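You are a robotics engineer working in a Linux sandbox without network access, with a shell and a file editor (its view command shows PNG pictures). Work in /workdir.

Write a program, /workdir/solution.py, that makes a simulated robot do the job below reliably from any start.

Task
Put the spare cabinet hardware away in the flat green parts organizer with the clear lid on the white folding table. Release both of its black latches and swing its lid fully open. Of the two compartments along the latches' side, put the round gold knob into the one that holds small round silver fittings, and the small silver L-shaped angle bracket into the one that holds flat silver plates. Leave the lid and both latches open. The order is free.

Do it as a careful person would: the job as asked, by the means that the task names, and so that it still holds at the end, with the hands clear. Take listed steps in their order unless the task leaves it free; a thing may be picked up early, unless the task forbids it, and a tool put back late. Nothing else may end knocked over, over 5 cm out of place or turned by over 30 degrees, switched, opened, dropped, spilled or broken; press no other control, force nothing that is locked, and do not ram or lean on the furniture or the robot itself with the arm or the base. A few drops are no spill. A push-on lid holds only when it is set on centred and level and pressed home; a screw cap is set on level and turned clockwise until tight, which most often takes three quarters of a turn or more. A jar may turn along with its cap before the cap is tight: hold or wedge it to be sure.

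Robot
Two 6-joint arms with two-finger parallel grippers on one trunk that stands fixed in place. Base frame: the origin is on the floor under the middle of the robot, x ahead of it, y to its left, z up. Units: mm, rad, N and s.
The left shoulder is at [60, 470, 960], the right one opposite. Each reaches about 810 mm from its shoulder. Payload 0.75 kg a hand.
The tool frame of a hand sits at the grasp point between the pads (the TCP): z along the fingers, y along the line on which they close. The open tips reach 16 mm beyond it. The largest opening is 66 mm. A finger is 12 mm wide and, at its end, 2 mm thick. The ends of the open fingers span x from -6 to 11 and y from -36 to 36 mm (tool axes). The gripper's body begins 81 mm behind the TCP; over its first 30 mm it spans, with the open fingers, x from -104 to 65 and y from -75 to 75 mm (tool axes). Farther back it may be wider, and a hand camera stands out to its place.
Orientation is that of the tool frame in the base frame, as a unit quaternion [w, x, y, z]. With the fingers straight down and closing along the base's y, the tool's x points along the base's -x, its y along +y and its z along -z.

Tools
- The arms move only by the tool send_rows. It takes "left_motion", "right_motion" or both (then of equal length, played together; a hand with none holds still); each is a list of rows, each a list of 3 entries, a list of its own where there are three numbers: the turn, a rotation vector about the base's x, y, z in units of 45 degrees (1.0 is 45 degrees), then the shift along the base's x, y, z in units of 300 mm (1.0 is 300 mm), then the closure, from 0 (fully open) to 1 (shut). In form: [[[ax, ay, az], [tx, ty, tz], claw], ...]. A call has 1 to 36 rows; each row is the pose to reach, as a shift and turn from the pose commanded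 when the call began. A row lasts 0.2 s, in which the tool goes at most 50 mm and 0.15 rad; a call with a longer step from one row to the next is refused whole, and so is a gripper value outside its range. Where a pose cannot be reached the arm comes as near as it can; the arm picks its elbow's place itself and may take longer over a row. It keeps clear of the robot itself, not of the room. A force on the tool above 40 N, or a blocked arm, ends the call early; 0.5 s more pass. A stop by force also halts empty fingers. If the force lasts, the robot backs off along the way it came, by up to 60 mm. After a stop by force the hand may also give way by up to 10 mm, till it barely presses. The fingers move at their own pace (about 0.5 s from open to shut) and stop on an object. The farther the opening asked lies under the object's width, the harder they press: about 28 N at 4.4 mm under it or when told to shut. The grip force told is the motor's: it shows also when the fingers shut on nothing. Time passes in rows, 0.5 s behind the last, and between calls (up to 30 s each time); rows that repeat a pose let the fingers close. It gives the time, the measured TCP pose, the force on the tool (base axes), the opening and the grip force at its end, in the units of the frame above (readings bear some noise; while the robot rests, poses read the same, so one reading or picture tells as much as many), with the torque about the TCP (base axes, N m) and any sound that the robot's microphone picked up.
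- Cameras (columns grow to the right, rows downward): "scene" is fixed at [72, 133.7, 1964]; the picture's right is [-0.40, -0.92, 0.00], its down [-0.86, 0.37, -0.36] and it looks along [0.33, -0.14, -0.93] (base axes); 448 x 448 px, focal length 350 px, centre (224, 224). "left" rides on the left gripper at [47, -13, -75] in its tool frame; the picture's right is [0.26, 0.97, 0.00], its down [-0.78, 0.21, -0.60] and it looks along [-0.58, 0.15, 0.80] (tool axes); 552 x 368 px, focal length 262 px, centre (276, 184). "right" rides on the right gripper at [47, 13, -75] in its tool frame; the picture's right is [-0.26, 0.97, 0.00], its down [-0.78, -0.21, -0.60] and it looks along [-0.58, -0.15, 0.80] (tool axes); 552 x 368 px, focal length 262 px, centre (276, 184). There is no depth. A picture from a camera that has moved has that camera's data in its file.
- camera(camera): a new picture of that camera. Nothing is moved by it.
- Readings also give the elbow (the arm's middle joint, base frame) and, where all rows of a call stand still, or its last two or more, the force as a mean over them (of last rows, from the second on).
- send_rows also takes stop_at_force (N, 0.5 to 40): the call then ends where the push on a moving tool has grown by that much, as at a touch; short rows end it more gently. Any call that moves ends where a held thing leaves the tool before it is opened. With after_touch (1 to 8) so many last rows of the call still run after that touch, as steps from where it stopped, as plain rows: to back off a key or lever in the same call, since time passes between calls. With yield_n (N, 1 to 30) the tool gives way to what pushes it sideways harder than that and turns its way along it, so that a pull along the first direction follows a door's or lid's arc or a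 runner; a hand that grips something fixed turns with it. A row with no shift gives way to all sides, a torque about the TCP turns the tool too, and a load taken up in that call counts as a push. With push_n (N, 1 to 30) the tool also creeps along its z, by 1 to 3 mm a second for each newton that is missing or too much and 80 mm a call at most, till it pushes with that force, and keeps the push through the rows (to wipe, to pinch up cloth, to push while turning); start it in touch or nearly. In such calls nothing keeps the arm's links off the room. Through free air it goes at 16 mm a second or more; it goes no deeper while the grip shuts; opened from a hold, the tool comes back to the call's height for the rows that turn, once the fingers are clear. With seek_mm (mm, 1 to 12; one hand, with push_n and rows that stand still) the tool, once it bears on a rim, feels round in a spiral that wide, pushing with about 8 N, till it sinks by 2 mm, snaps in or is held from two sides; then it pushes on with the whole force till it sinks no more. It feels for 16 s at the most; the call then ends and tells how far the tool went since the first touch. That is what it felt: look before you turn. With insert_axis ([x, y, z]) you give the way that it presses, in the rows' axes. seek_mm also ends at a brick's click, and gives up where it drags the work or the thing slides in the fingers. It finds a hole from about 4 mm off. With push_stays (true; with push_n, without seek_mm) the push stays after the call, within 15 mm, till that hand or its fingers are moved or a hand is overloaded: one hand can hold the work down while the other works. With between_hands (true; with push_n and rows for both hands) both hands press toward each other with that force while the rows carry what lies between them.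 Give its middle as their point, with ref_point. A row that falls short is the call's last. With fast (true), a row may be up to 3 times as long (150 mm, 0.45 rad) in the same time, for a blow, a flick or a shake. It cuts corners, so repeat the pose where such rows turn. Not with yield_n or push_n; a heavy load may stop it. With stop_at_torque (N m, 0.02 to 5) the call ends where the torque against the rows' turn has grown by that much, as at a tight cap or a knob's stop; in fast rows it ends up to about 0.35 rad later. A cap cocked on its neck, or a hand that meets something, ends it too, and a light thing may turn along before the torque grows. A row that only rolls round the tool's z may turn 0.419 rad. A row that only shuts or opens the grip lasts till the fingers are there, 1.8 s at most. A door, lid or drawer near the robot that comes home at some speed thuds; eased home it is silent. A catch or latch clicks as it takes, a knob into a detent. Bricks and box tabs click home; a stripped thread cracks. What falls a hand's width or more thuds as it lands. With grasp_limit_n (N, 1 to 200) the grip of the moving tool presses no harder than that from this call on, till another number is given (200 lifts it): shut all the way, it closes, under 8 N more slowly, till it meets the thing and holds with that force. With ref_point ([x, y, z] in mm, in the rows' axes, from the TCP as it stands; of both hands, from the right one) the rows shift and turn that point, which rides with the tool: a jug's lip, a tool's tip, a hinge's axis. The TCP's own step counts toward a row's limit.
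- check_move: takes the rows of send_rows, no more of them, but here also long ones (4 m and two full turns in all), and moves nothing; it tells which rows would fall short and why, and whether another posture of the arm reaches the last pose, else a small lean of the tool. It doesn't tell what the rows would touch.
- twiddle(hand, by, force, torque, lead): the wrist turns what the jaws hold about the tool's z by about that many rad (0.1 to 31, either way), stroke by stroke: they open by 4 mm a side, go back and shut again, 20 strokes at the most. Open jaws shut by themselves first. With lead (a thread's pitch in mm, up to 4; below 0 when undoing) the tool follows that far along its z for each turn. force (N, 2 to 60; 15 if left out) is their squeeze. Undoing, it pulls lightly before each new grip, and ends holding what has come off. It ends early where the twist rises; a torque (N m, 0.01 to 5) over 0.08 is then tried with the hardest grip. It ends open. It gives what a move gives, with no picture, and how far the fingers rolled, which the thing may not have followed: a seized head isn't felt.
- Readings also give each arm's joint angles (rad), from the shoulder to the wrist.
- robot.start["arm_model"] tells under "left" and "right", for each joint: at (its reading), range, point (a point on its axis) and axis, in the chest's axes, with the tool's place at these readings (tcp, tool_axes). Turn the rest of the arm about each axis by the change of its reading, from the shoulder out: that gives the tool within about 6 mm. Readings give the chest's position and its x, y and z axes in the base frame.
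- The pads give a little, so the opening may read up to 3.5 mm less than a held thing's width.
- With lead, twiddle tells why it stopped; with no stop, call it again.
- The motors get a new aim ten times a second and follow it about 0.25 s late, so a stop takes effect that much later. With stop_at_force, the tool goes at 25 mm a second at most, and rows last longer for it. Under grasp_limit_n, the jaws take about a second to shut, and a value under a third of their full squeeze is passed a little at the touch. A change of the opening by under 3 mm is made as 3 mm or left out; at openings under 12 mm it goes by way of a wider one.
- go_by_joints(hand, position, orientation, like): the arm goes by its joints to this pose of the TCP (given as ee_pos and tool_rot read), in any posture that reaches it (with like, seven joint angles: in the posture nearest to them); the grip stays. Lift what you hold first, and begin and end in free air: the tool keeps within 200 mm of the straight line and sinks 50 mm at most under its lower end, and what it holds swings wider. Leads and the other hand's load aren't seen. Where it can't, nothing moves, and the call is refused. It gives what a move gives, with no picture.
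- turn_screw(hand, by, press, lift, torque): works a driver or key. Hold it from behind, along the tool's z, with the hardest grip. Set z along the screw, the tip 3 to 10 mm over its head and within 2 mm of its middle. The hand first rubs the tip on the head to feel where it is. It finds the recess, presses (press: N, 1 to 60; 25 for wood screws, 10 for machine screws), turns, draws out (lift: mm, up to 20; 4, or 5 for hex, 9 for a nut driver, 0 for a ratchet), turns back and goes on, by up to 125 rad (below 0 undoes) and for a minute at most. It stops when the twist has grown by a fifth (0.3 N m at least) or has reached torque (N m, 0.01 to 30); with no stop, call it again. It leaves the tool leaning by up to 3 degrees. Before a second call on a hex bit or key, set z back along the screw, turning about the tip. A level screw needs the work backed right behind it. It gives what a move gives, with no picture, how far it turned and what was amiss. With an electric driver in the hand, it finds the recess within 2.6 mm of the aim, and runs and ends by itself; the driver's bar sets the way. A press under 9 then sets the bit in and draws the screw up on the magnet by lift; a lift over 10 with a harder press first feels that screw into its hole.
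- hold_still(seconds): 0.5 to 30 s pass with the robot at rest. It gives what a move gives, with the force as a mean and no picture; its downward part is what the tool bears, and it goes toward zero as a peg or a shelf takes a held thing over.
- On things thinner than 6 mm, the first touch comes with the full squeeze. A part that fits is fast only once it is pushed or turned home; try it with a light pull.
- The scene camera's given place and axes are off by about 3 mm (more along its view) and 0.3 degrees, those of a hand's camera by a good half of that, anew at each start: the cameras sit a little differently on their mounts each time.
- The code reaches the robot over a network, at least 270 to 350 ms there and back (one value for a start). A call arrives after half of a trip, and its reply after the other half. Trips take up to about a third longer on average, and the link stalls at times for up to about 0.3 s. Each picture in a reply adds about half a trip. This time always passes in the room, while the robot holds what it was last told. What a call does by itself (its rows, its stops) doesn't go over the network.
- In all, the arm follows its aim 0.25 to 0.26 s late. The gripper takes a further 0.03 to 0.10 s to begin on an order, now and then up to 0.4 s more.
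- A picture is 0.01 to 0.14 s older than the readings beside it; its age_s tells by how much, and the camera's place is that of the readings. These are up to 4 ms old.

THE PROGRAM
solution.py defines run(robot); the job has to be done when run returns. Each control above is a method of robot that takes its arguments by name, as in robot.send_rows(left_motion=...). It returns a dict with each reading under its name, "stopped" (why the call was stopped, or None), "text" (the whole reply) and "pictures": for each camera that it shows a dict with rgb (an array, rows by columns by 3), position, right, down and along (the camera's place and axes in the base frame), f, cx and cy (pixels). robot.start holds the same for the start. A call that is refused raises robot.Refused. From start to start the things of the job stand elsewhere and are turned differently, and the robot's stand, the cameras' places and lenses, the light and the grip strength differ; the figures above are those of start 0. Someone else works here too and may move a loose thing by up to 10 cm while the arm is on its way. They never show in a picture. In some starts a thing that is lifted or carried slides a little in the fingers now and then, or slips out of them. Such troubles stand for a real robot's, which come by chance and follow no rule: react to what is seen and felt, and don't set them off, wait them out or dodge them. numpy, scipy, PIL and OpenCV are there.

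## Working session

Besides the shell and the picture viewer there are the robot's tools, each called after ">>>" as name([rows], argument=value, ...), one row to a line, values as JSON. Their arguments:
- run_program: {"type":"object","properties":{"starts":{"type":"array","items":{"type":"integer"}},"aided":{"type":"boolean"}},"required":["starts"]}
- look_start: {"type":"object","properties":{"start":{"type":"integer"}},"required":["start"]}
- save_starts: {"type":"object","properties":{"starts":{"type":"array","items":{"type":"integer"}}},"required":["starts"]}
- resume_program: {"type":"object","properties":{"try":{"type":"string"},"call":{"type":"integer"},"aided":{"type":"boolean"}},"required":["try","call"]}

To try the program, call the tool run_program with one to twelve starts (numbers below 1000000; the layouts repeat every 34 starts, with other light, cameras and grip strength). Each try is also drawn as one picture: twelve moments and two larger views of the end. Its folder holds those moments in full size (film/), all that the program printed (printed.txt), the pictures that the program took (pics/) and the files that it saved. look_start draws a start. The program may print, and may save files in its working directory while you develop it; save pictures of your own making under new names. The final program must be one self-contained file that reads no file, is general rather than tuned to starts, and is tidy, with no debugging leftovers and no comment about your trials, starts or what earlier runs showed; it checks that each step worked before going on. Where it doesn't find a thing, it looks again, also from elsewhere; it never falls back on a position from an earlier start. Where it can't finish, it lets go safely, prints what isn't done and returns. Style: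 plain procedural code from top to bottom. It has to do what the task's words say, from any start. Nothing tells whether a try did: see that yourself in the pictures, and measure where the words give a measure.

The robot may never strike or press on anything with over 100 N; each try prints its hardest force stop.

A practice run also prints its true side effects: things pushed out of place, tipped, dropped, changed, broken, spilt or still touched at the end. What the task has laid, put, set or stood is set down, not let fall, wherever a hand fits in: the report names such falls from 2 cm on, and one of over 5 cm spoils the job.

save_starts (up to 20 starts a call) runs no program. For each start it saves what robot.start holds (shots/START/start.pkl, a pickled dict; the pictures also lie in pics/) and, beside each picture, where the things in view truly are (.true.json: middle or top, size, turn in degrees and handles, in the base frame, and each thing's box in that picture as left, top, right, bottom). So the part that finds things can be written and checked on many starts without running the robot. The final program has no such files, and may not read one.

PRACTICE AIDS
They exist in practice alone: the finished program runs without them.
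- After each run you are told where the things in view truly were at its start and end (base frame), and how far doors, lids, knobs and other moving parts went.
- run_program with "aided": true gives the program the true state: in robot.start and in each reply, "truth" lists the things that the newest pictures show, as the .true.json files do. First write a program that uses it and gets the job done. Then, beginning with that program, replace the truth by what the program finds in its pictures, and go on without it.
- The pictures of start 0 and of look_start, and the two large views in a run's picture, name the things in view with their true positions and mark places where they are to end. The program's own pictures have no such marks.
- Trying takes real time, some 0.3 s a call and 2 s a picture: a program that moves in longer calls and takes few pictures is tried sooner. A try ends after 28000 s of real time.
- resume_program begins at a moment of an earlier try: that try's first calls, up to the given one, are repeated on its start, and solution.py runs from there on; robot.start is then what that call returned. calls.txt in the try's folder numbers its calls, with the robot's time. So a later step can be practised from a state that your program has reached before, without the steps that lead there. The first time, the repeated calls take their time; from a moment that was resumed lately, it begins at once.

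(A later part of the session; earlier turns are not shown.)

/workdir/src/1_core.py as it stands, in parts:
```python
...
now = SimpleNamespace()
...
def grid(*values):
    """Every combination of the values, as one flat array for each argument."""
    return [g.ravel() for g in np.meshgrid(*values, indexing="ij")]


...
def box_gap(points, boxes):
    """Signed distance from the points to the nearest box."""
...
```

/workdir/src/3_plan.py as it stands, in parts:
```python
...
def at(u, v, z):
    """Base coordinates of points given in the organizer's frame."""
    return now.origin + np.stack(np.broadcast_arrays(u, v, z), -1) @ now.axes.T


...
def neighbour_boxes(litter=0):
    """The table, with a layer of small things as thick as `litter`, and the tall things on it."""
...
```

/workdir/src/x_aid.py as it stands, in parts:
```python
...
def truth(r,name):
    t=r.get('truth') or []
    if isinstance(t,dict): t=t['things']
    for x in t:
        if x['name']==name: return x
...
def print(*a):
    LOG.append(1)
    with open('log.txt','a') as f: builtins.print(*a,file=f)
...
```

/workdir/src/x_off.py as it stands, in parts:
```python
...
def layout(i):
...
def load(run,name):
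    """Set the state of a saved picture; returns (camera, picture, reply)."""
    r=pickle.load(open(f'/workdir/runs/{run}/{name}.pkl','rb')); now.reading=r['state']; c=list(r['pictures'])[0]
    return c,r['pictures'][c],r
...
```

```bash
cd /workdir && cat src/6_latch.py src/7_lid.py src/x_aid.py src/x_off.py dev/all.py dev/e17.py dev/p1.py dev/lg.sh dev/pm.py; ls dev runs | head -150
```

```text
# ---------------------------------------------------------------- the latches

def calibrate(hand):
    """Learn a hand's error from a wide view of the organizer, once."""
    for distance in (300, 240, 360):
        if now.calibrated[hand]:
            return
        goal = plan_view(hand, at(110, 0, LID_TOP), distance, joints(hand))
        if goal is not None:
            travel(hand, goal, 0)
            sight(hand, 1)
    if not now.calibrated[hand]:
        raise Trouble(f"the {hand} hand's camera doesn't find the organizer")


def behind_lip(side, way, R):
    """Tool position with the fingertips on the lid, just behind a latch's hook."""
    return on_tip(at(LATCH_LIP, side * LATCH_V, LID_TOP) - 15 * way / (way @ now.axes[:, 0])[..., None], R)


def plan_spread(hand, side):
    """A tool attitude whose fingers open along the latch's way, the outer one a little off the lid."""
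    heading, tilt, sense = grid(np.arange(-12, 13, 4), np.arange(-40, 41, 5), [0, 1])
    way = apply(turn(Z, np.radians(heading)), now.axes[:, 0])
    R = np.stack([np.cross(way, -Z), way, 0 * way - Z], -1) @ turn(Z, np.pi * sense)
    R = turn(np.cross(way, Z), np.radians(7)) @ turn(way, np.radians(tilt)) @ R
    p, gaze = behind_lip(side, way, R), apply(R, mount(hand)[1][:, 2])
    q = solve(hand, np.stack([p + 60 * Z, p - 15 * Z, p + 45 * way - 15 * Z], 1), R[:, None])
    cost = 0.012 * tilt ** 2 + 0.06 * heading ** 2 + strain(q).max(1) + np.abs(q[:, 0, 5] - joints(hand)[5])
    cost += 60 * np.maximum(gaze[:, 2] + 0.75, 0) + 4 * (1 + side * gaze @ now.axes[:, 1])
    cost[~continuous(q)] = np.inf
    k = first_that(cost, lambda i: room_gap(hand, q[i], 50, neighbour_boxes()).min(1) > 14)
    return None if k is None else SimpleNamespace(cost=cost[k], hand=hand, R=R[k], way=way[k])


def over_latch(plan, side):
    """Look at a latch from above it, and note how far it is open."""
    hand = plan.hand
    travel(hand, solve(hand, behind_lip(side, plan.way, plan.R) + 60 * Z, plan.R), 0)
    view = sight(hand, 10, organizer_model({-side: now.latch[-side]}))
    angle = None if view is None else latch_angle(view, side)
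    if angle is None:
        return False
    now.latch[side] = angle
    note('latch', side, now.latch[side])
    sight(hand, 3)
    return True


def lean_of(plan):
    return np.degrees(pose(plan.hand)[1][2, 1] * np.sign(plan.way @ plan.R[:, 1]))


def spread(plan, side, lean):
    """Bear on the lid with one finger and push the latch off with the other by opening the hand."""
    hand, axis = plan.hand, np.cross(plan.way, Z)
    reach(hand, behind_lip(side, plan.way, plan.R) + 5 * Z, plan.R, claw=1 - 13 / 66, exact=True)
    tell(hand, 'set %.1f' % lean_of(plan))
    done = nudge(hand, rows=7, **pressing(16))
    tell(hand, 'pressed %.1f' % lean_of(plan))
    for _ in range(3):
        if done and abs(lean - lean_of(plan)) > 0.6:
            done = nudge(hand, spin=np.radians(np.clip(2 * (lean - lean_of(plan)), -4, 5)) * axis, rows=3, **pressing(16))
            tell(hand, 'lean %.1f' % lean_of(plan))
    spy(hand)
    for opening in (26, 37, 48):
        if done:
            spin = np.radians(np.clip(lean - 0.06 * (opening - 26) - lean_of(plan), -2, 2)) * axis
            done = nudge(hand, 7 * plan.way, spin, 3, 1 - opening / 66, **pressing(16))
            tell(hand, 'open %.1f' % lean_of(plan))
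            spy(hand)
    if not done or width(hand) < 44:
        for _ in range(4):
            nudge(hand, np.cross(0.12 * axis, 15 * (plan.way + Z)), 0.12 * axis, 3, **pressing(14))
            tell(hand, 'lever %.1f' % lean_of(plan))
    rise(hand, 60)


def flatten(plan, side):
    """Press a latch that stands partly open out and down to its stop."""
    hand, angles = plan.hand, np.linspace(min(now.latch[side], 30), 72, 5)
    points = np.array([origin + axes @ [152, 0, 978] for origin, axes in (latch_frame(side, a) for a in angles)])
    path = on_tip(points, plan.R)
    reach(hand, path[0] + 10 * Z, plan.R, claw=1, exact=True)
    follow(hand, solve(hand, path - np.linspace(4, 10, 5)[:, None] * Z, plan.R))
    tell(hand, 'flat')
    spy(hand)
    rise(hand, 50)


# ---------------------------------------------------------------- the lid

def on_lid(points, angles):
    """Where points (..., 3) of the shut lid are at each of the angles, as (..., angle, 3)."""
    return np.stack([origin + points @ axes.T for origin, axes in map(lid_frame, angles)], -2)


def plan_lift(hand):
    """A way to put the shut fingertips under the lid's tab and raise it."""
    R = attitudes(90, 7.5, 8)
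    R = R[(R[:, :, 2] @ now.axes[:, 0] < -0.3) & (tilt_of(R) > 55)]
    k, v = grid(range(len(R)), [-12, 0, 12])
    R, ahead = R[k], R[k, :, 2] @ now.axes
    slope = ahead[:, 2] / ahead[:, 0]
    under = at(157, v, 948 - 13 * slope)
    arc = on_lid(np.stack([0 * v + 157, v, 952 - 6 * slope], -1), np.arange(5, 36, 6))
    before = under - 45 * R[:, :, 2]
    tips = np.concatenate([np.stack([before + 50 * Z, before, under], 1), arc], 1)
    q = solve(hand, tips - apply(R, TIP)[:, None], R[:, None])
    cost = 25 * slope ** 2 + 15 * (1 + ahead[:, 0]) + 0.2 * np.abs(v) + strain(q).max(1)
    cost += np.abs(q[:, 0, 5] - joints(hand)[5]) + 10 * np.maximum(apply(R, mount(hand)[1][:, 2])[:, 2] + 0.3, 0)
    cost[~continuous(q) | (slope > 0.75)] = np.inf
    latches = latch_boxes(-1, 60) + latch_boxes(1, 60)
    k = first_that(cost, lambda i: (room_gap(hand, q[i], 0, neighbour_boxes(45), FINGERS).min(1) > 6)
                   & (room_gap(hand, q[i], 0, neighbour_boxes()).min(1) > 14)
                   & (room_gap(hand, q[i, :3], 0, latches).min(1) > 5)
                   & (room_gap(hand, q[i, :3], 0, case_boxes() + lid_boxes(0), FINGERS).min(1) > 6))
    return None if k is None else SimpleNamespace(cost=cost[k], hand=hand, R=R[k], v=v[k], slope=slope[k], path=q[k])


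def plan_swing(hand, last):
    """A way to push the partly open lid on from inside with the shut fingertips, up to the angle `last`."""
    angles = np.linspace(now.lid - 9, last, 9)
    R = attitudes(120, 15, 6)
    k, u, v, share = grid(range(len(R)), [70, 120], [-85, 0, 85], [0, 0.5, 1])
    keep = tilt_of(R)[k] > 40
    k, u, v, share = k[keep], u[keep], v[keep], share[keep]
    R = turn(-now.axes[:, 1], np.radians(share[:, None] * (angles - last))) @ R[k, None]
    into = (R[..., 2] * np.array([lid_frame(angle)[1][:, 2] for angle in angles])).sum(-1)
    keep = into.min(1) > -0.05
    R, u, v, into = R[keep], u[keep], v[keep], into[keep]
    tips = on_lid(np.stack([u, v, 0 * u + 950], -1), angles)
    tips = np.concatenate([tips[:, :1] - 60 * R[:, :1, :, 2], tips], 1)
    R = np.concatenate([R[:, :1], R], 1)
    q = solve(hand, tips - apply(R, TIP), R)
    cost = 0.2 * (120 - u) + 0.05 * np.abs(v) + strain(q).max(1) + 3 * norm(np.diff(q, axis=1)).sum(1)
    cost += 2 * norm(q[:, 0] - joints(hand)) + 0.1 * np.maximum(150 - (tips - 215 * R[..., 2])[..., 0].min(1), 0)
    cost[~continuous(q)] = np.inf

    def clear(i):
        gap = room_gap(hand, q[i], 0, neighbour_boxes(45) + case_boxes()).min(1) - 15
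        gap = np.minimum(gap, room_gap(hand, q[i, :2], 0, lid_boxes(now.lid)).min(1) - 20)
        for step, angle in enumerate(angles):
            gap = np.minimum(gap, room_gap(hand, q[i, step + 1], 0, lid_boxes(angle), FINGERS) - 10)
        return gap > 0

    k = first_that(cost, clear, most=1200)
    return None if k is None else SimpleNamespace(cost=cost[k], hand=hand, path=q[k], u=u[k], v=v[k], into=into[k], R=R[k])

# ======== dev helpers
import pickle, time
from PIL import Image
np.set_printoptions(precision=1, suppress=True, linewidth=170)
def truth(r,name):
    t=r.get('truth') or []
    if isinstance(t,dict): t=t['things']
    for x in t:
        if x['name']==name: return x
def parts(r):
    return [(x['name'][10:],x.get('now')) if 'now' in x else (x['centre'][:2],x['yaw']) for x in r['truth'] if x['name'].startswith('organizer ') or x['name']=='parts organizer']
def true_org(r):
    l=truth(r,'organizer lid'); a=np.array(l['axis']); u=unit([-a[1],a[0],0])
    o=np.array(l['pivot'])+161*u; o[2]=0
    return o,np.column_stack([u,np.cross(Z,u),Z])
def snap(c,name):
    r=dict(now.robot.camera(camera=c))
    r['state']={k:v for k,v in now.reading.items() if k not in('pictures','text','truth')}
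    pickle.dump(r,open(name+'.pkl','wb')); Image.fromarray(r['pictures'][c]['rgb']).save(name+'.png')
    return r
import builtins
LOG=[]
def print(*a):
    LOG.append(1)
    with open('log.txt','a') as f: builtins.print(*a,file=f)
def say(*a): print(*a); builtins.print(*a)
def begin(robot):
    now.robot, now.reading = robot, robot.start
    now.offset={h:np.zeros(3) for h in HANDS}; now.bias={h:np.zeros(6) for h in HANDS}
    now.aim={h:joints(h) for h in HANDS}; now.claw={h:0. for h in HANDS}; now.adrift={h:False for h in HANDS}; now.edge=260; now.calibrated={h:False for h in HANDS}; now.latch={-1:0.,1:0.}; now.lid=0.; now.cup=now.driver=None
def tell(h,tag=''):
    p,R=pose(h); t=now.reading['text']
    print(tag,h,'t',now.reading['t'],'tip',now.axes.T@(p+R@TIP-now.origin),'F',now.reading[h+'_force'],'w',width(h),now.reading['stopped'] or '', '' if t.startswith('t:') else t.split('t: ')[0], [l for l in t.split('\n') if 'sound' in l] or '')
def note(*a): print('   ',*[('%.2f'%x if isinstance(x,(float,np.floating)) else np.round(x,2).tolist() if isinstance(x,list) else x) for x in a])
def spy(c='left'):
    if 'truth' not in now.robot.start: return
    r=now.robot.camera(camera=c); out=[]
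    for x in r['truth']:
        if x['name'].startswith('organizer ') and 'now' in x: out.append('%s %.0f'%(x['name'][10:],x['now']))
    if truth(r,'organizer lid'):
        o,A=true_org(r); out+=['moved',(o-now.true0[0])@now.true0[1][:,:2],'%.1f'%np.degrees(rotvec(A@now.true0[1].T)[2])]
    print('      TRUE',*out)
def start_up(robot):
    begin(robot)
    if 'truth' in robot.start: now.true0=true_org(robot.start)
    V={c:view_of(c,p) for c,p in robot.start['pictures'].items()}
    find_organizer(V['scene']); survey(V['scene'],V['left'])
import json
print=builtins.print
def layout(i):
    class Rb: start=pickle.load(open(f'/workdir/shots/{i}/start.pkl','rb'))
    begin(Rb)
    r={'truth':json.load(open(f'/workdir/shots/{i}/pics/000_scene.true.json'))['things']}
    now.origin,now.axes=true_org(r); now.latch={-1:0.,1:0.}; now.lid=0
    d=truth(r,'impact driver')
    now.driver=None
    if d: now.driver=np.array(d['centre'][:2]+[np.radians(d['yaw'])])
    else: now.driver=np.array({4:[430,-200],6:[380,-150],12:[380,-50],18:[430,-100]}[i]+[.1745])
    now.cup=np.array(truth(r,'green parts cup')['centre'][:2]+[0.]); now.edge=now.cup[0]-76
    return r

def load(run,name):
    """Set the state of a saved picture; returns (camera, picture, reply)."""
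    r=pickle.load(open(f'/workdir/runs/{run}/{name}.pkl','rb')); now.reading=r['state']; c=list(r['pictures'])[0]
    return c,r['pictures'][c],r
def draw(view,marks,pts=None,s=2,extra=None):
    im=rgb_of(view); im=cv2.resize(im,None,fx=s,fy=s,interpolation=cv2.INTER_CUBIC)
    px=project(view,marks.points if pts is None else pts)
    for p,k in zip(px,marks.kind): cv2.circle(im,tuple(np.round(((p+.5)*s-.5)*8).astype(int).tolist()),7,[(255,0,0),(255,0,255),(0,0,255),(255,255,0),(255,0,0)][k],-1,shift=3)
    if extra: cv2.putText(im,extra,(5,20),0,0.6,(255,255,0),2)
    return im
def sheet(ims,cols,out='/workdir/dev/m.png',scale=1):
    h=max(i.shape[0] for i in ims); w=max(i.shape[1] for i in ims); W=np.zeros((h*((len(ims)+cols-1)//cols),w*cols,3),'uint8')
    for k,i in enumerate(ims): W[k//cols*h:k//cols*h+i.shape[0],k%cols*w:k%cols*w+i.shape[1]]=i
    Image.fromarray(cv2.resize(W,None,fx=scale,fy=scale,interpolation=cv2.INTER_AREA)).save(out)

def rgb_of(view):
    g=view.light+view.green*2/3; m=view.light-view.green/3
    return np.clip(np.exp(np.stack([m+view.warm/2,g,m-view.warm/2],-1))*230-20,0,255).astype('uint8')
def wrap(a): return (a+180)%360-180
import glob,time
exec(''.join(open(f).read() for f in sorted(glob.glob('/workdir/src/[0-9]*.py'))+['/workdir/src/x_aid.py','/workdir/src/x_off.py']))

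def run(robot):
    start_up(robot)
    try:
      for side in (1,-1):
        ps=[p for p in (plan_spread(h,side) for h in HANDS) if p]
        if not ps: print('no plan'); continue
        plan=min(ps,key=lambda p:p.cost); h=plan.hand
        print('side',side,h,'cost %.0f tilt %.0f heading %.0f'%(plan.cost,tilt_of(plan.R),np.degrees(np.arcsin(plan.way@now.axes[:,1]))))
        park(OTHER[h]); calibrate(h); plan=plan_spread(h,side)
        if not over_latch(plan,side): raise Trouble('blind')
        for lean in (6.5,5):
            spread(plan,side,lean)
            if not over_latch(plan,side): raise Trouble('blind')
            if now.latch[side]>10:
                flatten(plan,side); over_latch(plan,side); break
    except Trouble as e: say(e)
exec(open('/workdir/dev/all.py').read())
import sys
for i in range(34):
    r=layout(i); t=time.time(); out='%2d'%i
    for side in (1,-1):
        p=best_of(plan_spread(h,side) for h in HANDS); out+='  L%+d '%side+('%s %2.0f t%2.0f'%(p.hand[0],p.cost,tilt_of(p.R)) if p else '   --   ')
    t1=time.time(); p=best_of(plan_lift(h) for h in HANDS); out+='  lift '+('%s %2.0f s%.2f hd%3.0f'%(p.hand[0],p.cost,p.slope,np.degrees(np.arctan2(p.R[:,2]@now.axes[:,1],-p.R[:,2]@now.axes[:,0]))) if p else '     --        ')
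    now.lid=33; t2=time.time(); p=best_of(plan_swing(h,113) for h in HANDS); out+='  swing '+('%s %2.0f u%d v%d into %.1f %.1f'%(p.hand[0],p.cost,p.u,p.v,p.into[0],p.into[-1]) if p else '--')
    pts=on_lid(np.stack(grid(np.arange(-160,170,10.),np.arange(-120,121,10.),[975]),-1),[105])
    print(out,' drv gap %.0f'%box_gap(pts,neighbour_boxes()[1:]).min(),'t %.2f %.2f %.2f'%(t1-t,t2-t1,time.time()-t2))
#!/bin/bash
# lg.sh run [grep -v pattern]
for d in /workdir/runs/$1_start*; do echo "== ${d##*start}"; grep -Ev "${2:-zzz}" $d/log.txt | sed -E 's/ (left|right) t [0-9.]+//; s/left latch/L/; s/right latch/R/; s/ +/ /g; s/\(the readings.*//' | cut -c1-${3:-150} | awk '/^ TRUE/{printf " |%s", substr($0,6); next}{printf "\n%s",$0}'; echo; done
import sys,glob,numpy as np,cv2
from PIL import Image
# pm.py cols scale run:idx,idx ...
ims=[]
for a in sys.argv[3:]:
    run,idx=a.split(':'); fs=sorted(glob.glob(f'/workdir/runs/{run}/pics/*.png'))
    for i in idx.split(','):
        f=fs[int(i)] if i[0] in '+-' else [x for x in fs if x.split('/')[-1].startswith('%03d'%int(i))][0]
        im=np.array(Image.open(f).convert('RGB')); cv2.putText(im,run[9:]+' '+f.split('/')[-1][:-4],(5,im.shape[0]-8),0,.6,(255,255,0),2); ims.append(im)
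cols=int(sys.argv[1]); s=float(sys.argv[2]); h=max(i.shape[0] for i in ims); w=max(i.shape[1] for i in ims); W=np.zeros((h*((len(ims)+cols-1)//cols),w*cols,3),'uint8')
for k,i in enumerate(ims): W[k//cols*h:k//cols*h+i.shape[0],k%cols*w:k%cols*w+i.shape[1]]=i
Image.fromarray(cv2.resize(W,None,fx=s,fy=s,interpolation=cv2.INTER_AREA)).save('/workdir/dev/m.png')
dev:
all.py
ba1.py
base.py
e12.py
e13.py
e14.py
e15.py
e16.py
e17.py
e18.py
fits.pkl
kin.py
lg.sh
m.png
m2.png
mont.py
mot.py
p1.py
pm.py
sheet0.png
sheet1.png
sheet2.png
t1.py
t2.py
t3.py
t4.py
t5.py
tab.py
v1.py
v2.py
v3.py
v4.py
v5.py
v6.py
v7.py
z.png
z0.png
zoom.py

runs:
003_start1
004_start1
005_start1
006_start1
007_start1
008_start1
009_start1
010_start1
011_start1
012_start19
012_start25
012_start9
013_start1
013_start19
013_start25
013_start9
014_start1
014_start15
014_start22
014_start3
014_start30
014_start7
015_start1
015_start19
015_start2
015_start25
015_start7
015_start9
016_start1
016_start25
017_start1
017_start19
017_start2
017_start25
017_start7
017_start9
018_start25
019_start25
020_start1
020_start13
020_start19
020_start2
020_start25
020_start9
```

View /workdir/dev/sheet0.png

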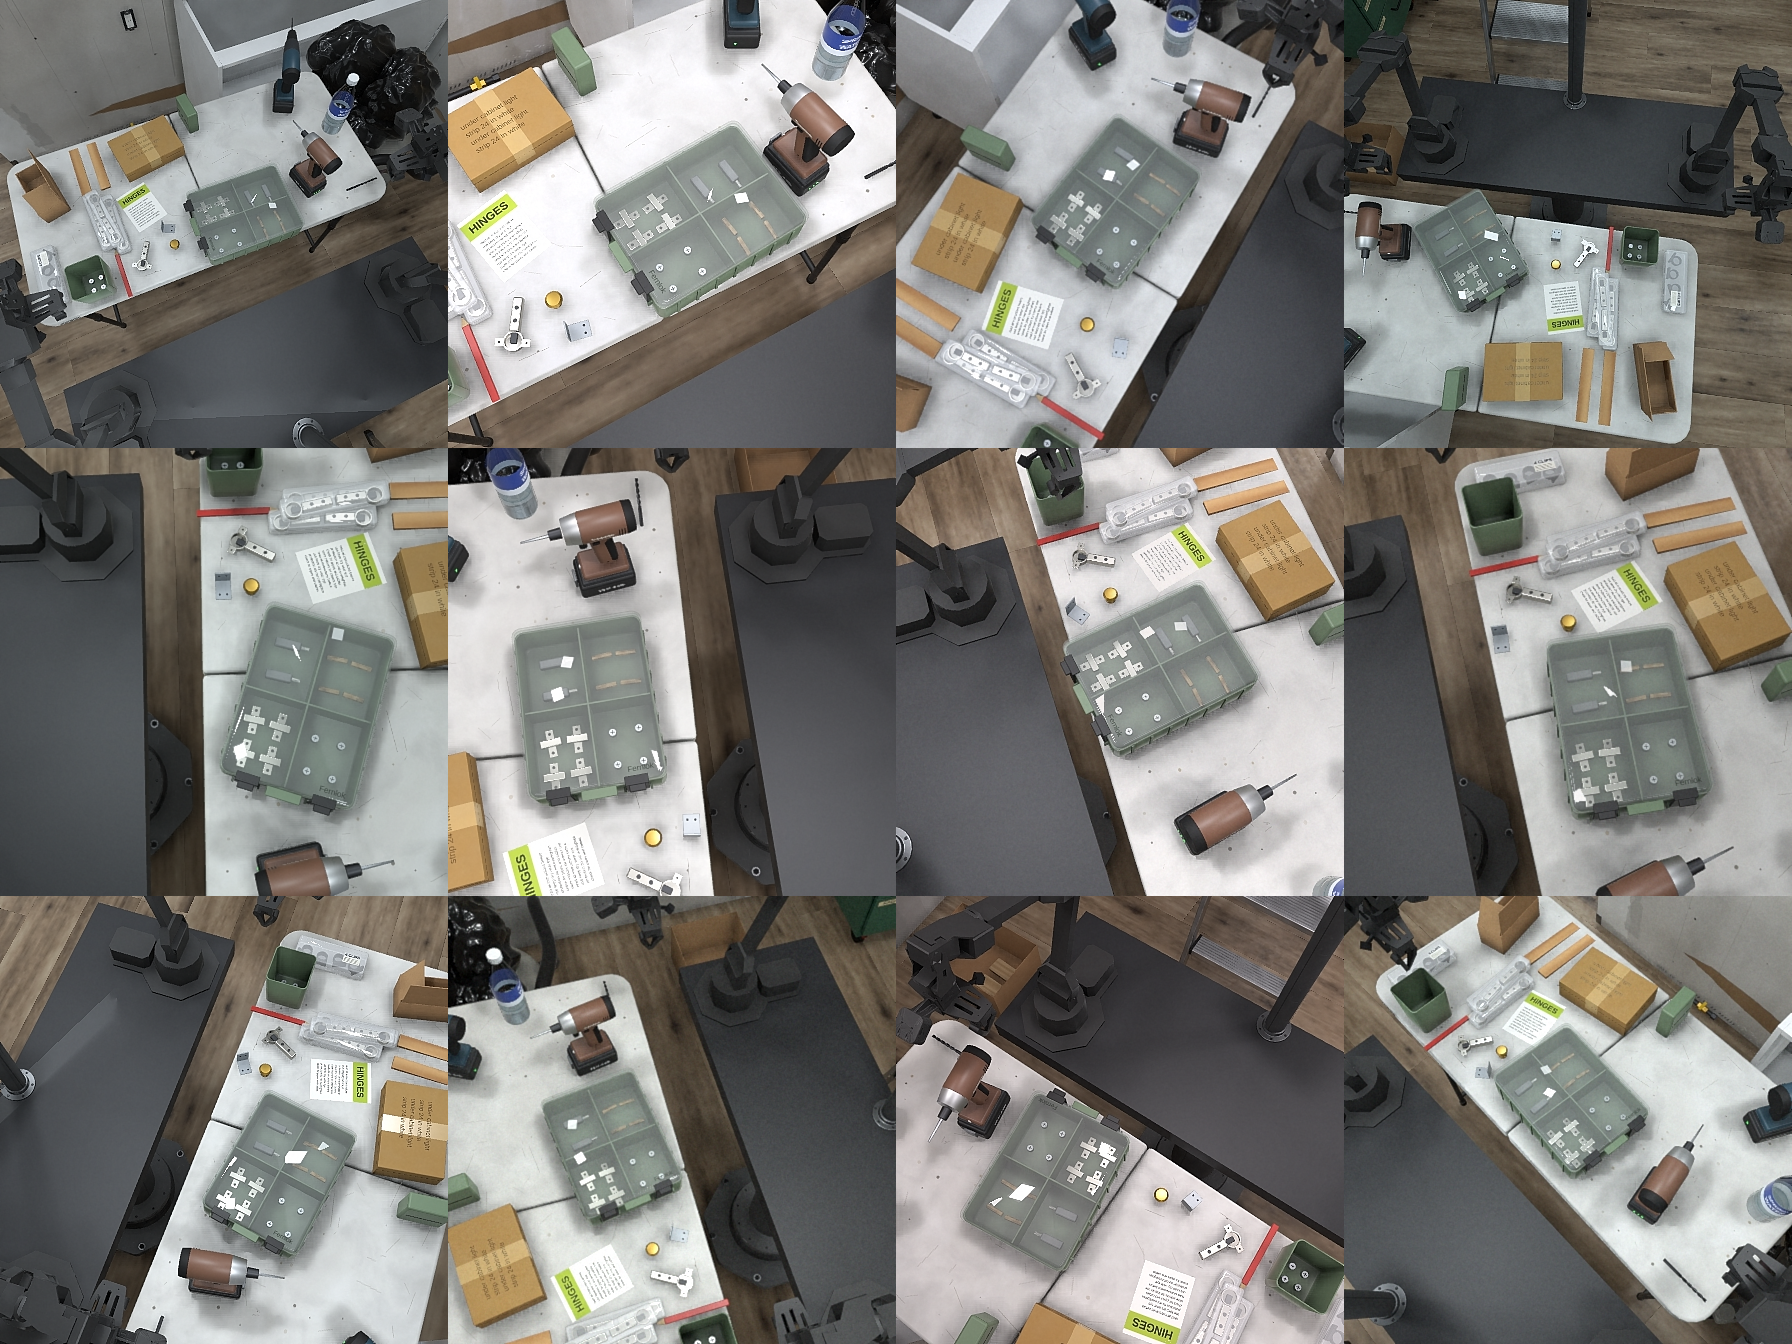

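```bash
cd /workdir && cat dev/tab.py; python dev/tab.py 2>&1 | head -50; python - <<'E'
import json
for t in json.load(open('/workdir/shots/1/pics/000_scene.true.json'))['things']: print(t)
E
```

```text
import json,pickle,numpy as np
for i in range(34):
    t=json.load(open(f'shots/{i}/pics/000_scene.true.json'))['things']
    s=pickle.load(open(f'shots/{i}/start.pkl','rb'))
    d={}
    for x in t: d.setdefault(x['name'],x)
    l=d.get('organizer lid')
    def g(n):
        x=d.get(n)
        if not x: return None
        return (x.get('centre',x.get('top')),x.get('yaw'),x.get('tilt'))
    comp=[(x['name'],x['top'],x['yaw'],x['size']) for x in t if 'compart' in x['name']]
    print(i,'lid',l['centre'],'ang %.1f'%np.degrees(np.arctan2(l['axis'][1],l['axis'][0])),l['shut_open'],'knob',g('brass cabinet knob'),'br',g('angle bracket'),comp, 'drv',g('impact driver'))
    print('     cam',s['pictures']['scene']['position'],s['pictures']['scene']['along'],s['pictures']['scene']['f'],s['pictures']['left']['f'],s['chest position'],s['left_ee_pos'])
0 lid [445.0, -89.0, 970.0] ang -2.3 [0.0, 105.0] knob ([444.0, 148.0, 893.0], 87.0, 0) br ([509.0, 147.0, 900.0], -115.0, 0) [("organizer's front left compartment", [505.0, -17.0, 884.0], 180.0, [100.0, 136.0])] drv ([480.0, -350.0, 1018.0], 10.0, 180)
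     cam [  72.   133.7 1964. ] [ 0.3286 -0.1413 -0.9338] 349.8 262.4 [0.0, 0.0, 959.8] [300.0, 469.9, 1158.6]
1 lid [414.0, -73.0, 970.0] ang 4.0 [0.0, 105.0] knob ([405.0, 222.0, 893.0], 88.0, 0) br ([339.0, 206.0, 900.0], -102.0, 0) [("organizer's front right compartment", [351.0, -3.0, 884.0], -174.0, [100.0, 136.0])] drv ([430.0, -300.0, 1018.0], 10.0, 180)
     cam [  65.7  166.7 1965.3] [ 0.3258 -0.1716 -0.9297] 615.4 262.4 [-0.1, -0.0, 960.0] [300.2, 469.7, 1157.5]
2 lid [467.0, -152.0, 970.0] ang -6.9 [0.0, 105.0] knob ([387.0, 104.0, 893.0], -83.0, 0) br ([303.0, 110.0, 900.0], 112.0, 0) [("organizer's front right compartment", [419.0, -72.0, 884.0], 175.0, [100.0, 136.0]), ("organizer's front left compartment", [533.0, -85.0, 884.0], 175.0, [100.0, 136.0])] drv ([380.0, -400.0, 1018.0], 10.0, 180)
     cam [ 295.4  128.6 2005.1] [ 0.1287 -0.2217 -0.9666] 514.5 262.4 [-0.1, -0.1, 960.0] [300.5, 469.9, 1158.0]
3 lid [437.0, -246.0, 970.0] ang -50.7 [0.0, 105.0] knob ([444.0, 15.0, 893.0], -28.0, 0) br ([345.0, 3.0, 900.0], -180.0, 0) [("organizer's front right compartment", [458.0, -155.0, 884.0], 131.0, [100.0, 136.0])] drv ([430.0, -500.0, 1018.0], 10.0, 180)
     cam [ 621.6   77.7 2000.6] [-0.2776 -0.0336 -0.9601] 352.1 262.4 [0.2, -0.0, 960.1] [300.8, 469.7, 1158.0]
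4 lid [476.0, 77.0, 970.0] ang 160.1 [0.0, 105.0] knob ([393.0, 317.0, 893.0], 60.0, 0) br ([340.0, 320.0, 900.0], -90.0, 0) [("organizer's front right compartment", [505.0, -12.0, 884.0], -18.0, [100.0, 136.0]), ("organizer's front left compartment", [397.0, 27.0, 884.0], -18.0, [100.0, 136.0])] drv None
     cam [ 322.9  -93.9 2009.1] [ 0.0087  0.2141 -0.9768] 615.4 262.4 [-0.2, 0.1, 959.9] [300.3, 469.6, 1158.6]
5 lid [483.0, -111.0, 970.0] ang 3.4 [0.0, 105.0] knob ([393.0, 126.0, 893.0], 7.0, 0) br ([324.0, 111.0, 900.0], -96.0, 0) [("organizer's front left compartment", [535.0, -34.0, 884.0], -175.0, [100.0, 136.0])] drv ([430.0, -400.0, 1018.0], 10.0, 180)
     cam [ 372.1  221.9 1991.9] [-0.0394 -0.3398 -0.9397] 615.4 262.4 [-0.0, -0.0, 960.0] [300.4, 470.3, 1157.8]
6 lid [392.0, 158.0, 970.0] ang 98.6 [0.0, 105.0] knob ([357.0, 351.0, 893.0], -66.0, 0) br ([281.0, 337.0, 900.0], -54.0, 0) [("organizer's front right compartment", [327.0, 90.0, 884.0], -80.0, [100.0, 136.0]), ("organizer's front left compartment", [310.0, 203.0, 884.0], -80.0, [100.0, 136.0])] drv None
     cam [ 198.5 -168.5 1991.8] [ 0.1012  0.3054 -0.9468] 575.2 262.4 [0.2, -0.0, 959.9] [300.5, 469.7, 1157.8]
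7 lid [500.0, -16.0, 970.0] ang 174.2 [0.0, 105.0] knob ([458.0, 212.0, 893.0], -1.0, 0) br ([323.0, 211.0, 900.0], -96.0, 0) [("organizer's front right compartment", [549.0, -95.0, 884.0], -4.0, [100.0, 136.0])] drv ([430.0, -300.0, 1018.0], 10.0, 180)
     cam [ 310.8 -323.5 1959. ] [ 0.1019  0.3803 -0.9192] 615.4 262.4 [-0.0, 0.2, 960.1] [300.6, 469.8, 1157.8]
8 lid [494.0, -39.0, 970.0] ang 169.6 [0.0, 105.0] knob ([385.0, 214.0, 893.0], -7.0, 0) br ([331.0, 214.0, 900.0], -58.0, 0) [("organizer's front right compartment", [537.0, -122.0, 884.0], -9.0, [100.0, 136.0]), ("organizer's front left compartment", [425.0, -101.0, 884.0], -9.0, [100.0, 136.0])] drv ([430.0, -300.0, 1018.0], 10.0, 180)
     cam [ 499.3 -447.8 2276.3] [-0.1173  0.3438 -0.9317] 615.4 262.4 [0.1, -0.0, 960.0] [300.4, 470.0, 1158.3]
9 lid [500.0, -78.0, 970.0] ang 7.5 [0.0, 105.0] knob ([473.0, 177.0, 893.0], -84.0, 0) br ([405.0, 159.0, 900.0], 152.0, 0) [("organizer's front left compartment", [546.0, 3.0, 884.0], -171.0, [100.0, 136.0])] drv ([480.0, -350.0, 1018.0], 10.0, 180)
     cam [ 524.5  493.2 2261.9] [-0.1186 -0.4027 -0.9076] 615.4 262.4 [0.1, 0.0, 959.9] [300.7, 470.4, 1158.3]
10 lid [433.0, -226.0, 970.0] ang 95.8 [0.0, 105.0] knob ([329.0, -11.0, 893.0], -70.0, 0) br ([299.0, 52.0, 900.0], 164.0, 0) [("organizer's front right compartment", [365.0, -291.0, 884.0], -82.0, [100.0, 136.0]), ("organizer's front left compartment", [353.0, -177.0, 884.0], -82.0, [100.0, 136.0])] drv ([380.0, -450.0, 1018.0], 10.0, 180)
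     cam [ 531.6   13.6 1992. ] [-0.2557 -0.1687 -0.9519] 506.5 262.4 [0.1, -0.1, 960.1] [300.3, 469.9, 1158.5]
11 lid [406.0, 45.0, 970.0] ang 175.4 [0.0, 105.0] knob ([382.0, 277.0, 893.0], -122.0, 0) br ([311.0, 272.0, 900.0], 131.0, 0) [("organizer's front right compartment", [456.0, -33.0, 884.0], -3.0, [100.0, 136.0]), ("organizer's front left compartment", [343.0, -24.0, 884.0], -3.0, [100.0, 136.0])] drv ([380.0, -250.0, 1018.0], 10.0, 180)
     cam [  84.3 -279.7 1941.8] [ 0.2574  0.269  -0.9281] 458.4 262.4 [-0.1, 0.2, 960.0] [300.3, 470.1, 1158.5]
12 lid [380.0, 169.0, 970.0] ang 101.5 [0.0, 105.0] knob ([389.0, 374.0, 893.0], 12.0, 0) br ([295.0, 356.0, 900.0], -53.0, 0) [("organizer's front right compartment", [319.0, 99.0, 884.0], -77.0, [100.0, 136.0])] drv None
     cam [  70.7  111.7 1980.4] [ 0.2008  0.1262 -0.9715] 417.5 262.4 [-0.0, -0.1, 959.9] [300.2, 469.8, 1158.0]
13 lid [528.0, -28.0, 970.0] ang 176.6 [0.0, 105.0] knob ([443.0, 190.0, 893.0], 149.0, 0) br ([376.0, 189.0, 900.0], -51.0, 0) [("organizer's front left compartment", [467.0, -99.0, 884.0], -1.0, [100.0, 136.0])] drv ([430.0, -300.0, 1018.0], 10.0, 180)
     cam [  53.3  -36.4 1950.8] [ 0.3602  0.156  -0.9197] 417.1 262.4 [-0.1, 0.1, 959.9] [300.7, 469.9, 1158.3]
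14 lid [429.0, -43.0, 970.0] ang -5.1 [0.0, 105.0] knob ([394.0, 161.0, 893.0], -164.0, 0) br ([321.0, 160.0, 900.0], 175.0, 0) [("organizer's front right compartment", [379.0, 36.0, 884.0], 177.0, [100.0, 136.0]), ("organizer's front left compartment", [493.0, 26.0, 884.0], 177.0, [100.0, 136.0])] drv ([430.0, -350.0, 1018.0], 10.0, 180)
     cam [ 645.3 -114.9 1951.6] [-0.341   0.0881 -0.9359] 341.9 262.4 [-0.1, -0.2, 960.0] [300.7, 470.5, 1158.4]
15 lid [402.0, -102.0, 970.0] ang 74.3 [0.0, 105.0] knob ([291.0, 154.0, 893.0], -67.0, 0) br ([264.0, 217.0, 900.0], 174.0, 0) [("organizer's front left compartment", [346.0, -27.0, 884.0], -104.0, [100.0, 136.0])] drv ([380.0, -350.0, 1018.0], 10.0, 180)
     cam [ -69.6   16.4 1944.6] [ 0.4152 -0.0166 -0.9096] 330.0 262.4 [-0.0, 0.2, 959.9] [300.6, 469.5, 1157.8]
16 lid [519.0, -70.0, 970.0] ang 4.6 [0.0, 105.0] knob ([437.0, 180.0, 893.0], -3.0, 0) br ([488.0, 138.0, 900.0], 66.0, 0) [("organizer's front left compartment", [570.0, 8.0, 884.0], -173.0, [100.0, 136.0])] drv ([480.0, -350.0, 1018.0], 10.0, 180)
     cam [ 234.1  100.1 2002.6] [ 0.2054 -0.1168 -0.9717] 552.8 262.4 [-0.1, 0.1, 960.1] [300.7, 469.7, 1158.1]
17 lid [501.0, -77.0, 970.0] ang 28.6 [0.0, 105.0] knob ([498.0, 171.0, 893.0], -72.0, 0) br ([392.0, 160.0, 900.0], 31.0, 0) [("organizer's front left compartment", [515.0, 16.0, 884.0], -149.0, [100.0, 136.0])] drv ([480.0, -350.0, 1018.0], 10.0, 180)
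     cam [  49.8   18.4 1965.4] [ 0.3753 -0.0177 -0.9267] 320.0 262.4 [0.2, -0.0, 960.0] [300.3, 470.2, 1157.7]
18 lid [431.0, 151.0, 970.0] ang 109.9 [0.0, 105.0] knob ([459.0, 429.0, 893.0], 104.0, 0) br ([381.0, 369.0, 900.0], -116.0, 0) [("organizer's front right compartment", [381.0, 72.0, 884.0], -68.0, [100.0, 136.0]), ("organizer's front left compartment", [342.0, 179.0, 884.0], -68.0, [100.0, 136.0])] drv None
     cam [  87.3   20.7 1999.3] [ 0.2401  0.1546 -0.9584] 466.0 262.4 [0.2, -0.2, 960.0] [300.3, 469.6, 1158.1]
19 lid [400.0, -31.0, 970.0] ang 0.0 [0.0, 105.0] knob ([408.0, 229.0, 893.0], -102.0, 0) br ([326.0, 179.0, 900.0], 173.0, 0) [("organizer's front right compartment", [343.0, 43.0, 884.0], -178.0, [100.0, 136.0]), ("organizer's front left compartment", [457.0, 43.0, 884.0], -178.0, [100.0, 136.0])] drv ([430.0, -300.0, 1018.0], 10.0, 180)
     cam [ -37.1 -111.1 1940.5] [ 0.3918 -0.0087 -0.92  ] 434.5 262.4 [0.1, -0.0, 960.2] [300.3, 470.4, 1158.2]
20 lid [404.0, -164.0, 970.0] ang 91.1 [0.0, 105.0] knob ([401.0, 67.0, 893.0], 91.0, 0) br ([307.0, 60.0, 900.0], 80.0, 0) [("organizer's front right compartment", [331.0, -222.0, 884.0], -87.0, [100.0, 136.0]), ("organizer's front left compartment", [329.0, -108.0, 884.0], -87.0, [100.0, 136.0])] drv ([380.0, -450.0, 1018.0], 10.0, 180)
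     cam [  66.7 -138.6 1971. ] [ 0.283  -0.0156 -0.959 ] 457.6 262.4 [0.1, -0.1, 960.1] [300.4, 469.5, 1158.3]
21 lid [480.0, -83.0, 970.0] ang -4.0 [0.0, 105.0] knob ([513.0, 168.0, 893.0], -27.0, 0) br ([454.0, 129.0, 900.0], -143.0, 0) [("organizer's front right compartment", [428.0, -5.0, 884.0], 178.0, [100.0, 136.0]), ("organizer's front left compartment", [542.0, -13.0, 884.0], 178.0, [100.0, 136.0])] drv ([480.0, -350.0, 1018.0], 10.0, 180)
     cam [ 377.4   67.2 2016.2] [ 0.0023 -0.164  -0.9865] 610.0 262.4 [0.1, 0.4, 959.9] [300.1, 470.2, 1158.2]
22 lid [501.0, -45.0, 970.0] ang -172.0 [0.0, 105.0] knob ([544.0, 229.0, 893.0], -97.0, 0) br ([431.0, 207.0, 900.0], -24.0, 0) [("organizer's front right compartment", [568.0, -110.0, 884.0], 10.0, [100.0, 136.0]), ("organizer's front left compartment", [455.0, -126.0, 884.0], 10.0, [100.0, 136.0])] drv ([530.0, -300.0, 1018.0], 10.0, 180)
     cam [ 473.  -279.3 1979.6] [-0.0968  0.2847 -0.9537] 571.5 262.4 [0.1, 0.0, 960.0] [300.4, 470.2, 1158.3]
23 lid [373.0, -138.0, 970.0] ang 96.3 [0.0, 105.0] knob ([407.0, 74.0, 893.0], -51.0, 0) br ([273.0, 60.0, 900.0], -145.0, 0) [("organizer's front right compartment", [306.0, -203.0, 884.0], -82.0, [100.0, 136.0]), ("organizer's front left compartment", [293.0, -90.0, 884.0], -82.0, [100.0, 136.0])] drv ([380.0, -450.0, 1018.0], 10.0, 180)
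     cam [  -2.7  130.7 1960.3] [ 0.3369 -0.0309 -0.941 ] 419.4 262.4 [-0.1, -0.2, 960.2] [300.3, 470.3, 1157.6]
24 lid [495.0, 21.0, 970.0] ang -174.9 [0.0, 105.0] knob ([496.0, 242.0, 893.0], 1.0, 0) br ([372.0, 261.0, 900.0], 149.0, 0) [("organizer's front right compartment", [559.0, -47.0, 884.0], 7.0, [100.0, 136.0]), ("organizer's front left compartment", [445.0, -58.0, 884.0], 7.0, [100.0, 136.0])] drv ([480.0, -250.0, 1018.0], 10.0, 180)
     cam [ 435.3 -198.8 2002.2] [-0.0843  0.2289 -0.9698] 615.4 262.4 [-0.1, 0.1, 960.0] [300.6, 469.7, 1158.0]
{'name': 'organizer left latch', 'centre': [467.0, 89.0, 957.0], 'handles': [[466.0, 96.0, 975.0]], 'moves': 'turns', 'axis': [-1.0, -0.07, 0.0], 'pivot': [467.0, 88.0, 925.0], 'now': 0.0, 'shut_open': [0.0, 60.0], 'box': [144, 210, 167, 242]}
{'name': 'organizer right latch', 'centre': [337.0, 79.0, 957.0], 'handles': [[337.0, 87.0, 975.0]], 'moves': 'turns', 'axis': [-1.0, -0.07, 0.0], 'pivot': [337.0, 79.0, 925.0], 'now': 0.0, 'shut_open': [0.0, 60.0], 'box': [183, 270, 206, 302]}
{'name': 'organizer lid', 'centre': [414.0, -73.0, 970.0], 'handles': [[402.0, 90.0, 961.0]], 'moves': 'turns', 'axis': [1.0, 0.07, 0.0], 'pivot': [426.0, -234.0, 954.0], 'now': -0.0, 'shut_open': [0.0, 105.0], 'box': [145, 121, 361, 309]}
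{'name': 'brass cabinet knob', 'centre': [405.0, 222.0, 893.0], 'size': [31.0, 29.0, 27.0], 'yaw': 88.0, 'tilt': 0, 'foot_top_z': [880.0, 907.0], 'box': [97, 291, 115, 309]}
{'name': "organizer's front right compartment", 'top': [351.0, -3.0, 884.0], 'size': [100.0, 136.0], 'yaw': -174.0}
{'name': 'angle bracket', 'centre': [339.0, 206.0, 900.0], 'size': [40.0, 30.0, 40.0], 'yaw': -102.0, 'tilt': 0, 'foot_top_z': [880.0, 920.0], 'box': [115, 320, 144, 342]}
{'name': 'green parts cup', 'centre': [370.0, 460.0, 935.0], 'size': [105.0, 105.0, 110.0], 'yaw': -90.0, 'tilt': 0, 'foot_top_z': [880.0, 990.0], 'box': [0, 346, 22, 408]}
{'name': 'impact driver', 'centre': [430.0, -300.0, 1018.0], 'size': [124.0, 62.0, 164.0], 'yaw': 10.0, 'tilt': 180, 'foot_top_z': [936.0, 1100.0], 'handles': [[428.0, -300.0, 998.0]], 'box': [324, 83, 407, 179]}
{'name': 'cam fitting', 'centre': [355.0, 475.0, 890.0], 'size': [15.0, 15.0, 12.0], 'yaw': -95.0, 'tilt': 0, 'foot_top_z': [884.0, 896.0]}
{'name': 'cam fitting', 'centre': [354.0, 446.0, 890.0], 'size': [15.0, 15.0, 12.0], 'yaw': -88.0, 'tilt': 0, 'foot_top_z': [884.0, 896.0]}
{'name': 'twist drill bit', 'centre': [350.0, -470.0, 884.0], 'size': [120.0, 8.0, 8.0], 'yaw': -90.0, 'tilt': 0, 'foot_top_z': [880.0, 888.0], 'box': [416, 160, 448, 179]}
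{'name': 'cam fitting', 'centre': [385.0, 475.0, 890.0], 'size': [15.0, 15.0, 12.0], 'yaw': -93.0, 'tilt': 0, 'foot_top_z': [884.0, 896.0]}
{'name': 'cam fitting', 'centre': [386.0, 444.0, 890.0], 'size': [15.0, 15.0, 12.0], 'yaw': -93.0, 'tilt': 0, 'foot_top_z': [884.0, 896.0]}
{'name': 'impact driver chuck', 'centre': [509.0, -286.0, 1071.0], 'moves': 'turns', 'axis': [0.98, 0.17, 0.0], 'pivot': [494.0, -289.0, 1071.0], 'now': 0.0, 'shut_open': [0.0, 360.0], 'box': [313, 63, 344, 95]}
{'name': 'carpenter pencil', 'centre': [367.0, 380.0, 883.0], 'size': [145.0, 14.0, 7.0], 'yaw': 0.0, 'tilt': 0, 'foot_top_z': [880.0, 887.0], 'box': [13, 317, 52, 403]}
{'name': 'lid', 'centre': [600.0, -490.0, 1120.0], 'size': [33.0, 33.0, 13.0], 'yaw': -90.0, 'tilt': 0, 'foot_top_z': [1113.0, 1126.0]}
```

```bash
cd /workdir && cat > dev/p2.py <<'E'
exec(open('/workdir/dev/all.py').read())
for i in range(34):
    r=layout(i)
    c=at(*grid([-166,153],[-121,121],[900]))
    yaw=np.degrees(np.arctan2(now.axes[1,0],now.axes[0,0]))
    k=truth(r,'brass cabinet knob')['centre'][:2]; b=truth(r,'angle bracket')['centre'][:2]
    loc=lambda p:((np.array([p[0],p[1],0])-now.origin)@now.axes)[:2].round().astype(int).tolist()
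    pts=at(*grid(np.arange(-166,154,5.),np.arange(-121,122,5.),[900]))
    near=pts[np.abs(pts[:,1])<60]
    print('%2d'%i,'o',now.origin[:2].round().astype(int).tolist(),'yaw %4.0f'%yaw,'edge %d'%now.edge,'minx %d'%c[:,0].min(),'strip %s'%(int(near[:,0].min()-now.edge) if len(near) else '-'),'drv',loc(now.driver),'knob',loc(k),'br',loc(b),'drvgap %d'%box_gap(pts,neighbour_boxes()[1:]).min())
E
python dev/p2.py; python - <<'E'
import json,collections
c=collections.Counter()
for i in range(34):
    for t in json.load(open(f'/workdir/shots/{i}/pics/000_scene.true.json'))['things']: c[t['name']]+=1
print(c)
E
```

```text
 0 o [445, -89] yaw   88 edge 344 minx 317 strip -16 drv [-259, -45] knob [237, 11] br [238, -54] drvgap 40
 1 o [415, -73] yaw   94 edge 294 minx 283 strip -7 drv [-227, 1] knob [295, -11] br [284, 56] drvgap 14
 2 o [468, -152] yaw   83 edge 244 minx 328 strip 115 drv [-257, 58] knob [245, 112] br [240, 196] drvgap 33
 3 o [438, -246] yaw   39 edge 294 minx 232 strip 183 drv [-167, -192] knob [170, 198] br [86, 251] drvgap 22
 4 o [475, 78] yaw -110 edge 294 minx 309 strip 16 drv [276, 52] knob [-197, -159] br [-182, -210] drvgap 60
 5 o [482, -111] yaw   93 edge 294 minx 352 strip 60 drv [-285, 70] knob [242, 75] br [231, 145] drvgap 72
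 6 o [392, 157] yaw -171 edge 244 minx 222 strip 12 drv [58, 302] knob [5, -197] br [83, -195] drvgap 141
 7 o [500, -16] yaw  -96 edge 294 minx 364 strip 80 drv [289, -41] knob [-223, -65] br [-208, -199] drvgap 84
 8 o [495, -39] yaw -100 edge 294 minx 348 strip 74 drv [268, -17] knob [-229, -154] br [-220, -207] drvgap 59
 9 o [500, -78] yaw   97 edge 344 minx 360 strip 18 drv [-267, 55] knob [257, -6] br [248, 63] drvgap 57
10 o [433, -225] yaw -174 edge 244 minx 268 strip - drv [75, 218] knob [82, -224] br [105, -289] drvgap 54
11 o [406, 45] yaw  -95 edge 244 minx 273 strip 32 drv [296, -3] knob [-230, -43] br [-219, -113] drvgap 91
12 o [380, 169] yaw -168 edge 244 minx 206 strip 7 drv [44, 214] knob [-50, -199] br [46, -200] drvgap 53
13 o [527, -28] yaw  -93 edge 294 minx 397 strip 110 drv [278, -81] knob [-212, -97] br [-207, -164] drvgap 74
14 o [429, -43] yaw   85 edge 294 minx 294 strip 14 drv [-306, -28] knob [200, 54] br [192, 126] drvgap 84
15 o [402, -102] yaw  164 edge 244 minx 221 strip 16 drv [-46, 244] knob [176, -217] br [219, -270] drvgap 61
16 o [519, -70] yaw   95 edge 344 minx 386 strip 45 drv [-276, 61] knob [255, 62] br [209, 15] drvgap 64
17 o [501, -77] yaw  119 edge 344 minx 321 strip -18 drv [-230, 149] knob [219, -116] br [260, -18] drvgap 30
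18 o [431, 151] yaw -160 edge 294 minx 245 strip 11 drv [86, 236] knob [-121, -252] br [-27, -222] drvgap 68
19 o [400, -31] yaw   90 edge 294 minx 279 strip -13 drv [-269, -30] knob [260, -8] br [210, 74] drvgap 52
20 o [404, -164] yaw -179 edge 244 minx 248 strip 8 drv [30, 285] knob [-2, -231] br [93, -226] drvgap 116
21 o [481, -83] yaw   86 edge 344 minx 348 strip 19 drv [-266, -17] knob [253, -14] br [210, 42] drvgap 45
22 o [502, -45] yaw  -82 edge 394 minx 358 strip -29 drv [256, -7] knob [-266, 80] br [-260, -35] drvgap 64
23 o [373, -139] yaw -174 edge 244 minx 207 strip -32 drv [27, 310] knob [-57, -208] br [77, -209] drvgap 147
24 o [494, 21] yaw  -85 edge 344 minx 359 strip 25 drv [268, -39] knob [-220, 21] br [-250, -100] drvgap 74
25 o [390, -118] yaw  179 edge 244 minx 234 strip -1 drv [3, 332] knob [-12, -170] br [82, -189] drvgap 161
26 o [395, 5] yaw  -39 edge 244 minx 190 strip -53 drv [148, -208] knob [-181, 175] br [-229, 113] drvgap 16
27 o [499, -19] yaw   90 edge 394 minx 378 strip -14 drv [-281, -31] knob [226, -47] br [219, 24] drvgap 64
28 o [502, 43] yaw  -84 edge 394 minx 363 strip -15 drv [245, 1] knob [-259, 32] br [-264, -28] drvgap 51
29 o [423, -33] yaw  108 edge 294 minx 261 strip -25 drv [-256, 73] knob [233, -99] br [253, -10] drvgap 43
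30 o [488, -25] yaw  101 edge 294 minx 340 strip 56 drv [-259, 110] knob [239, 0] br [270, 84] drvgap 52
31 o [495, -54] yaw   84 edge 394 minx 356 strip -19 drv [-241, -62] knob [270, -15] br [257, 59] drvgap 18
32 o [443, -38] yaw   94 edge 294 minx 311 strip 22 drv [-260, 31] knob [241, 34] br [264, 108] drvgap 47
33 o [373, -122] yaw  179 edge 244 minx 218 strip -19 drv [-10, 278] knob [15, -212] br [78, -168] drvgap 107
Counter({'cam fitting': 94, 'organizer left latch': 34, 'organizer right latch': 34, 'organizer lid': 34, 'brass cabinet knob': 34, 'angle bracket': 34, 'green parts cup': 34, 'impact driver': 30, 'twist drill bit': 30, 'impact driver chuck': 29, "organizer's front left compartment": 24, "organizer's front right compartment": 24, 'carpenter pencil': 23, 'plinth clip pack': 16, 'lid': 16, 'impact driver battery': 15, 'cup hinge': 9, 'hinge pack': 8, 'door damper': 4, 'impact driver battery release catch': 4, 'impact driver direction switch': 4, 'impact driver trigger': 3, 'hinge mounting plate': 3, 'fluted dowel': 2, 'water bottle': 1, 'hinge leaflet': 1})
```

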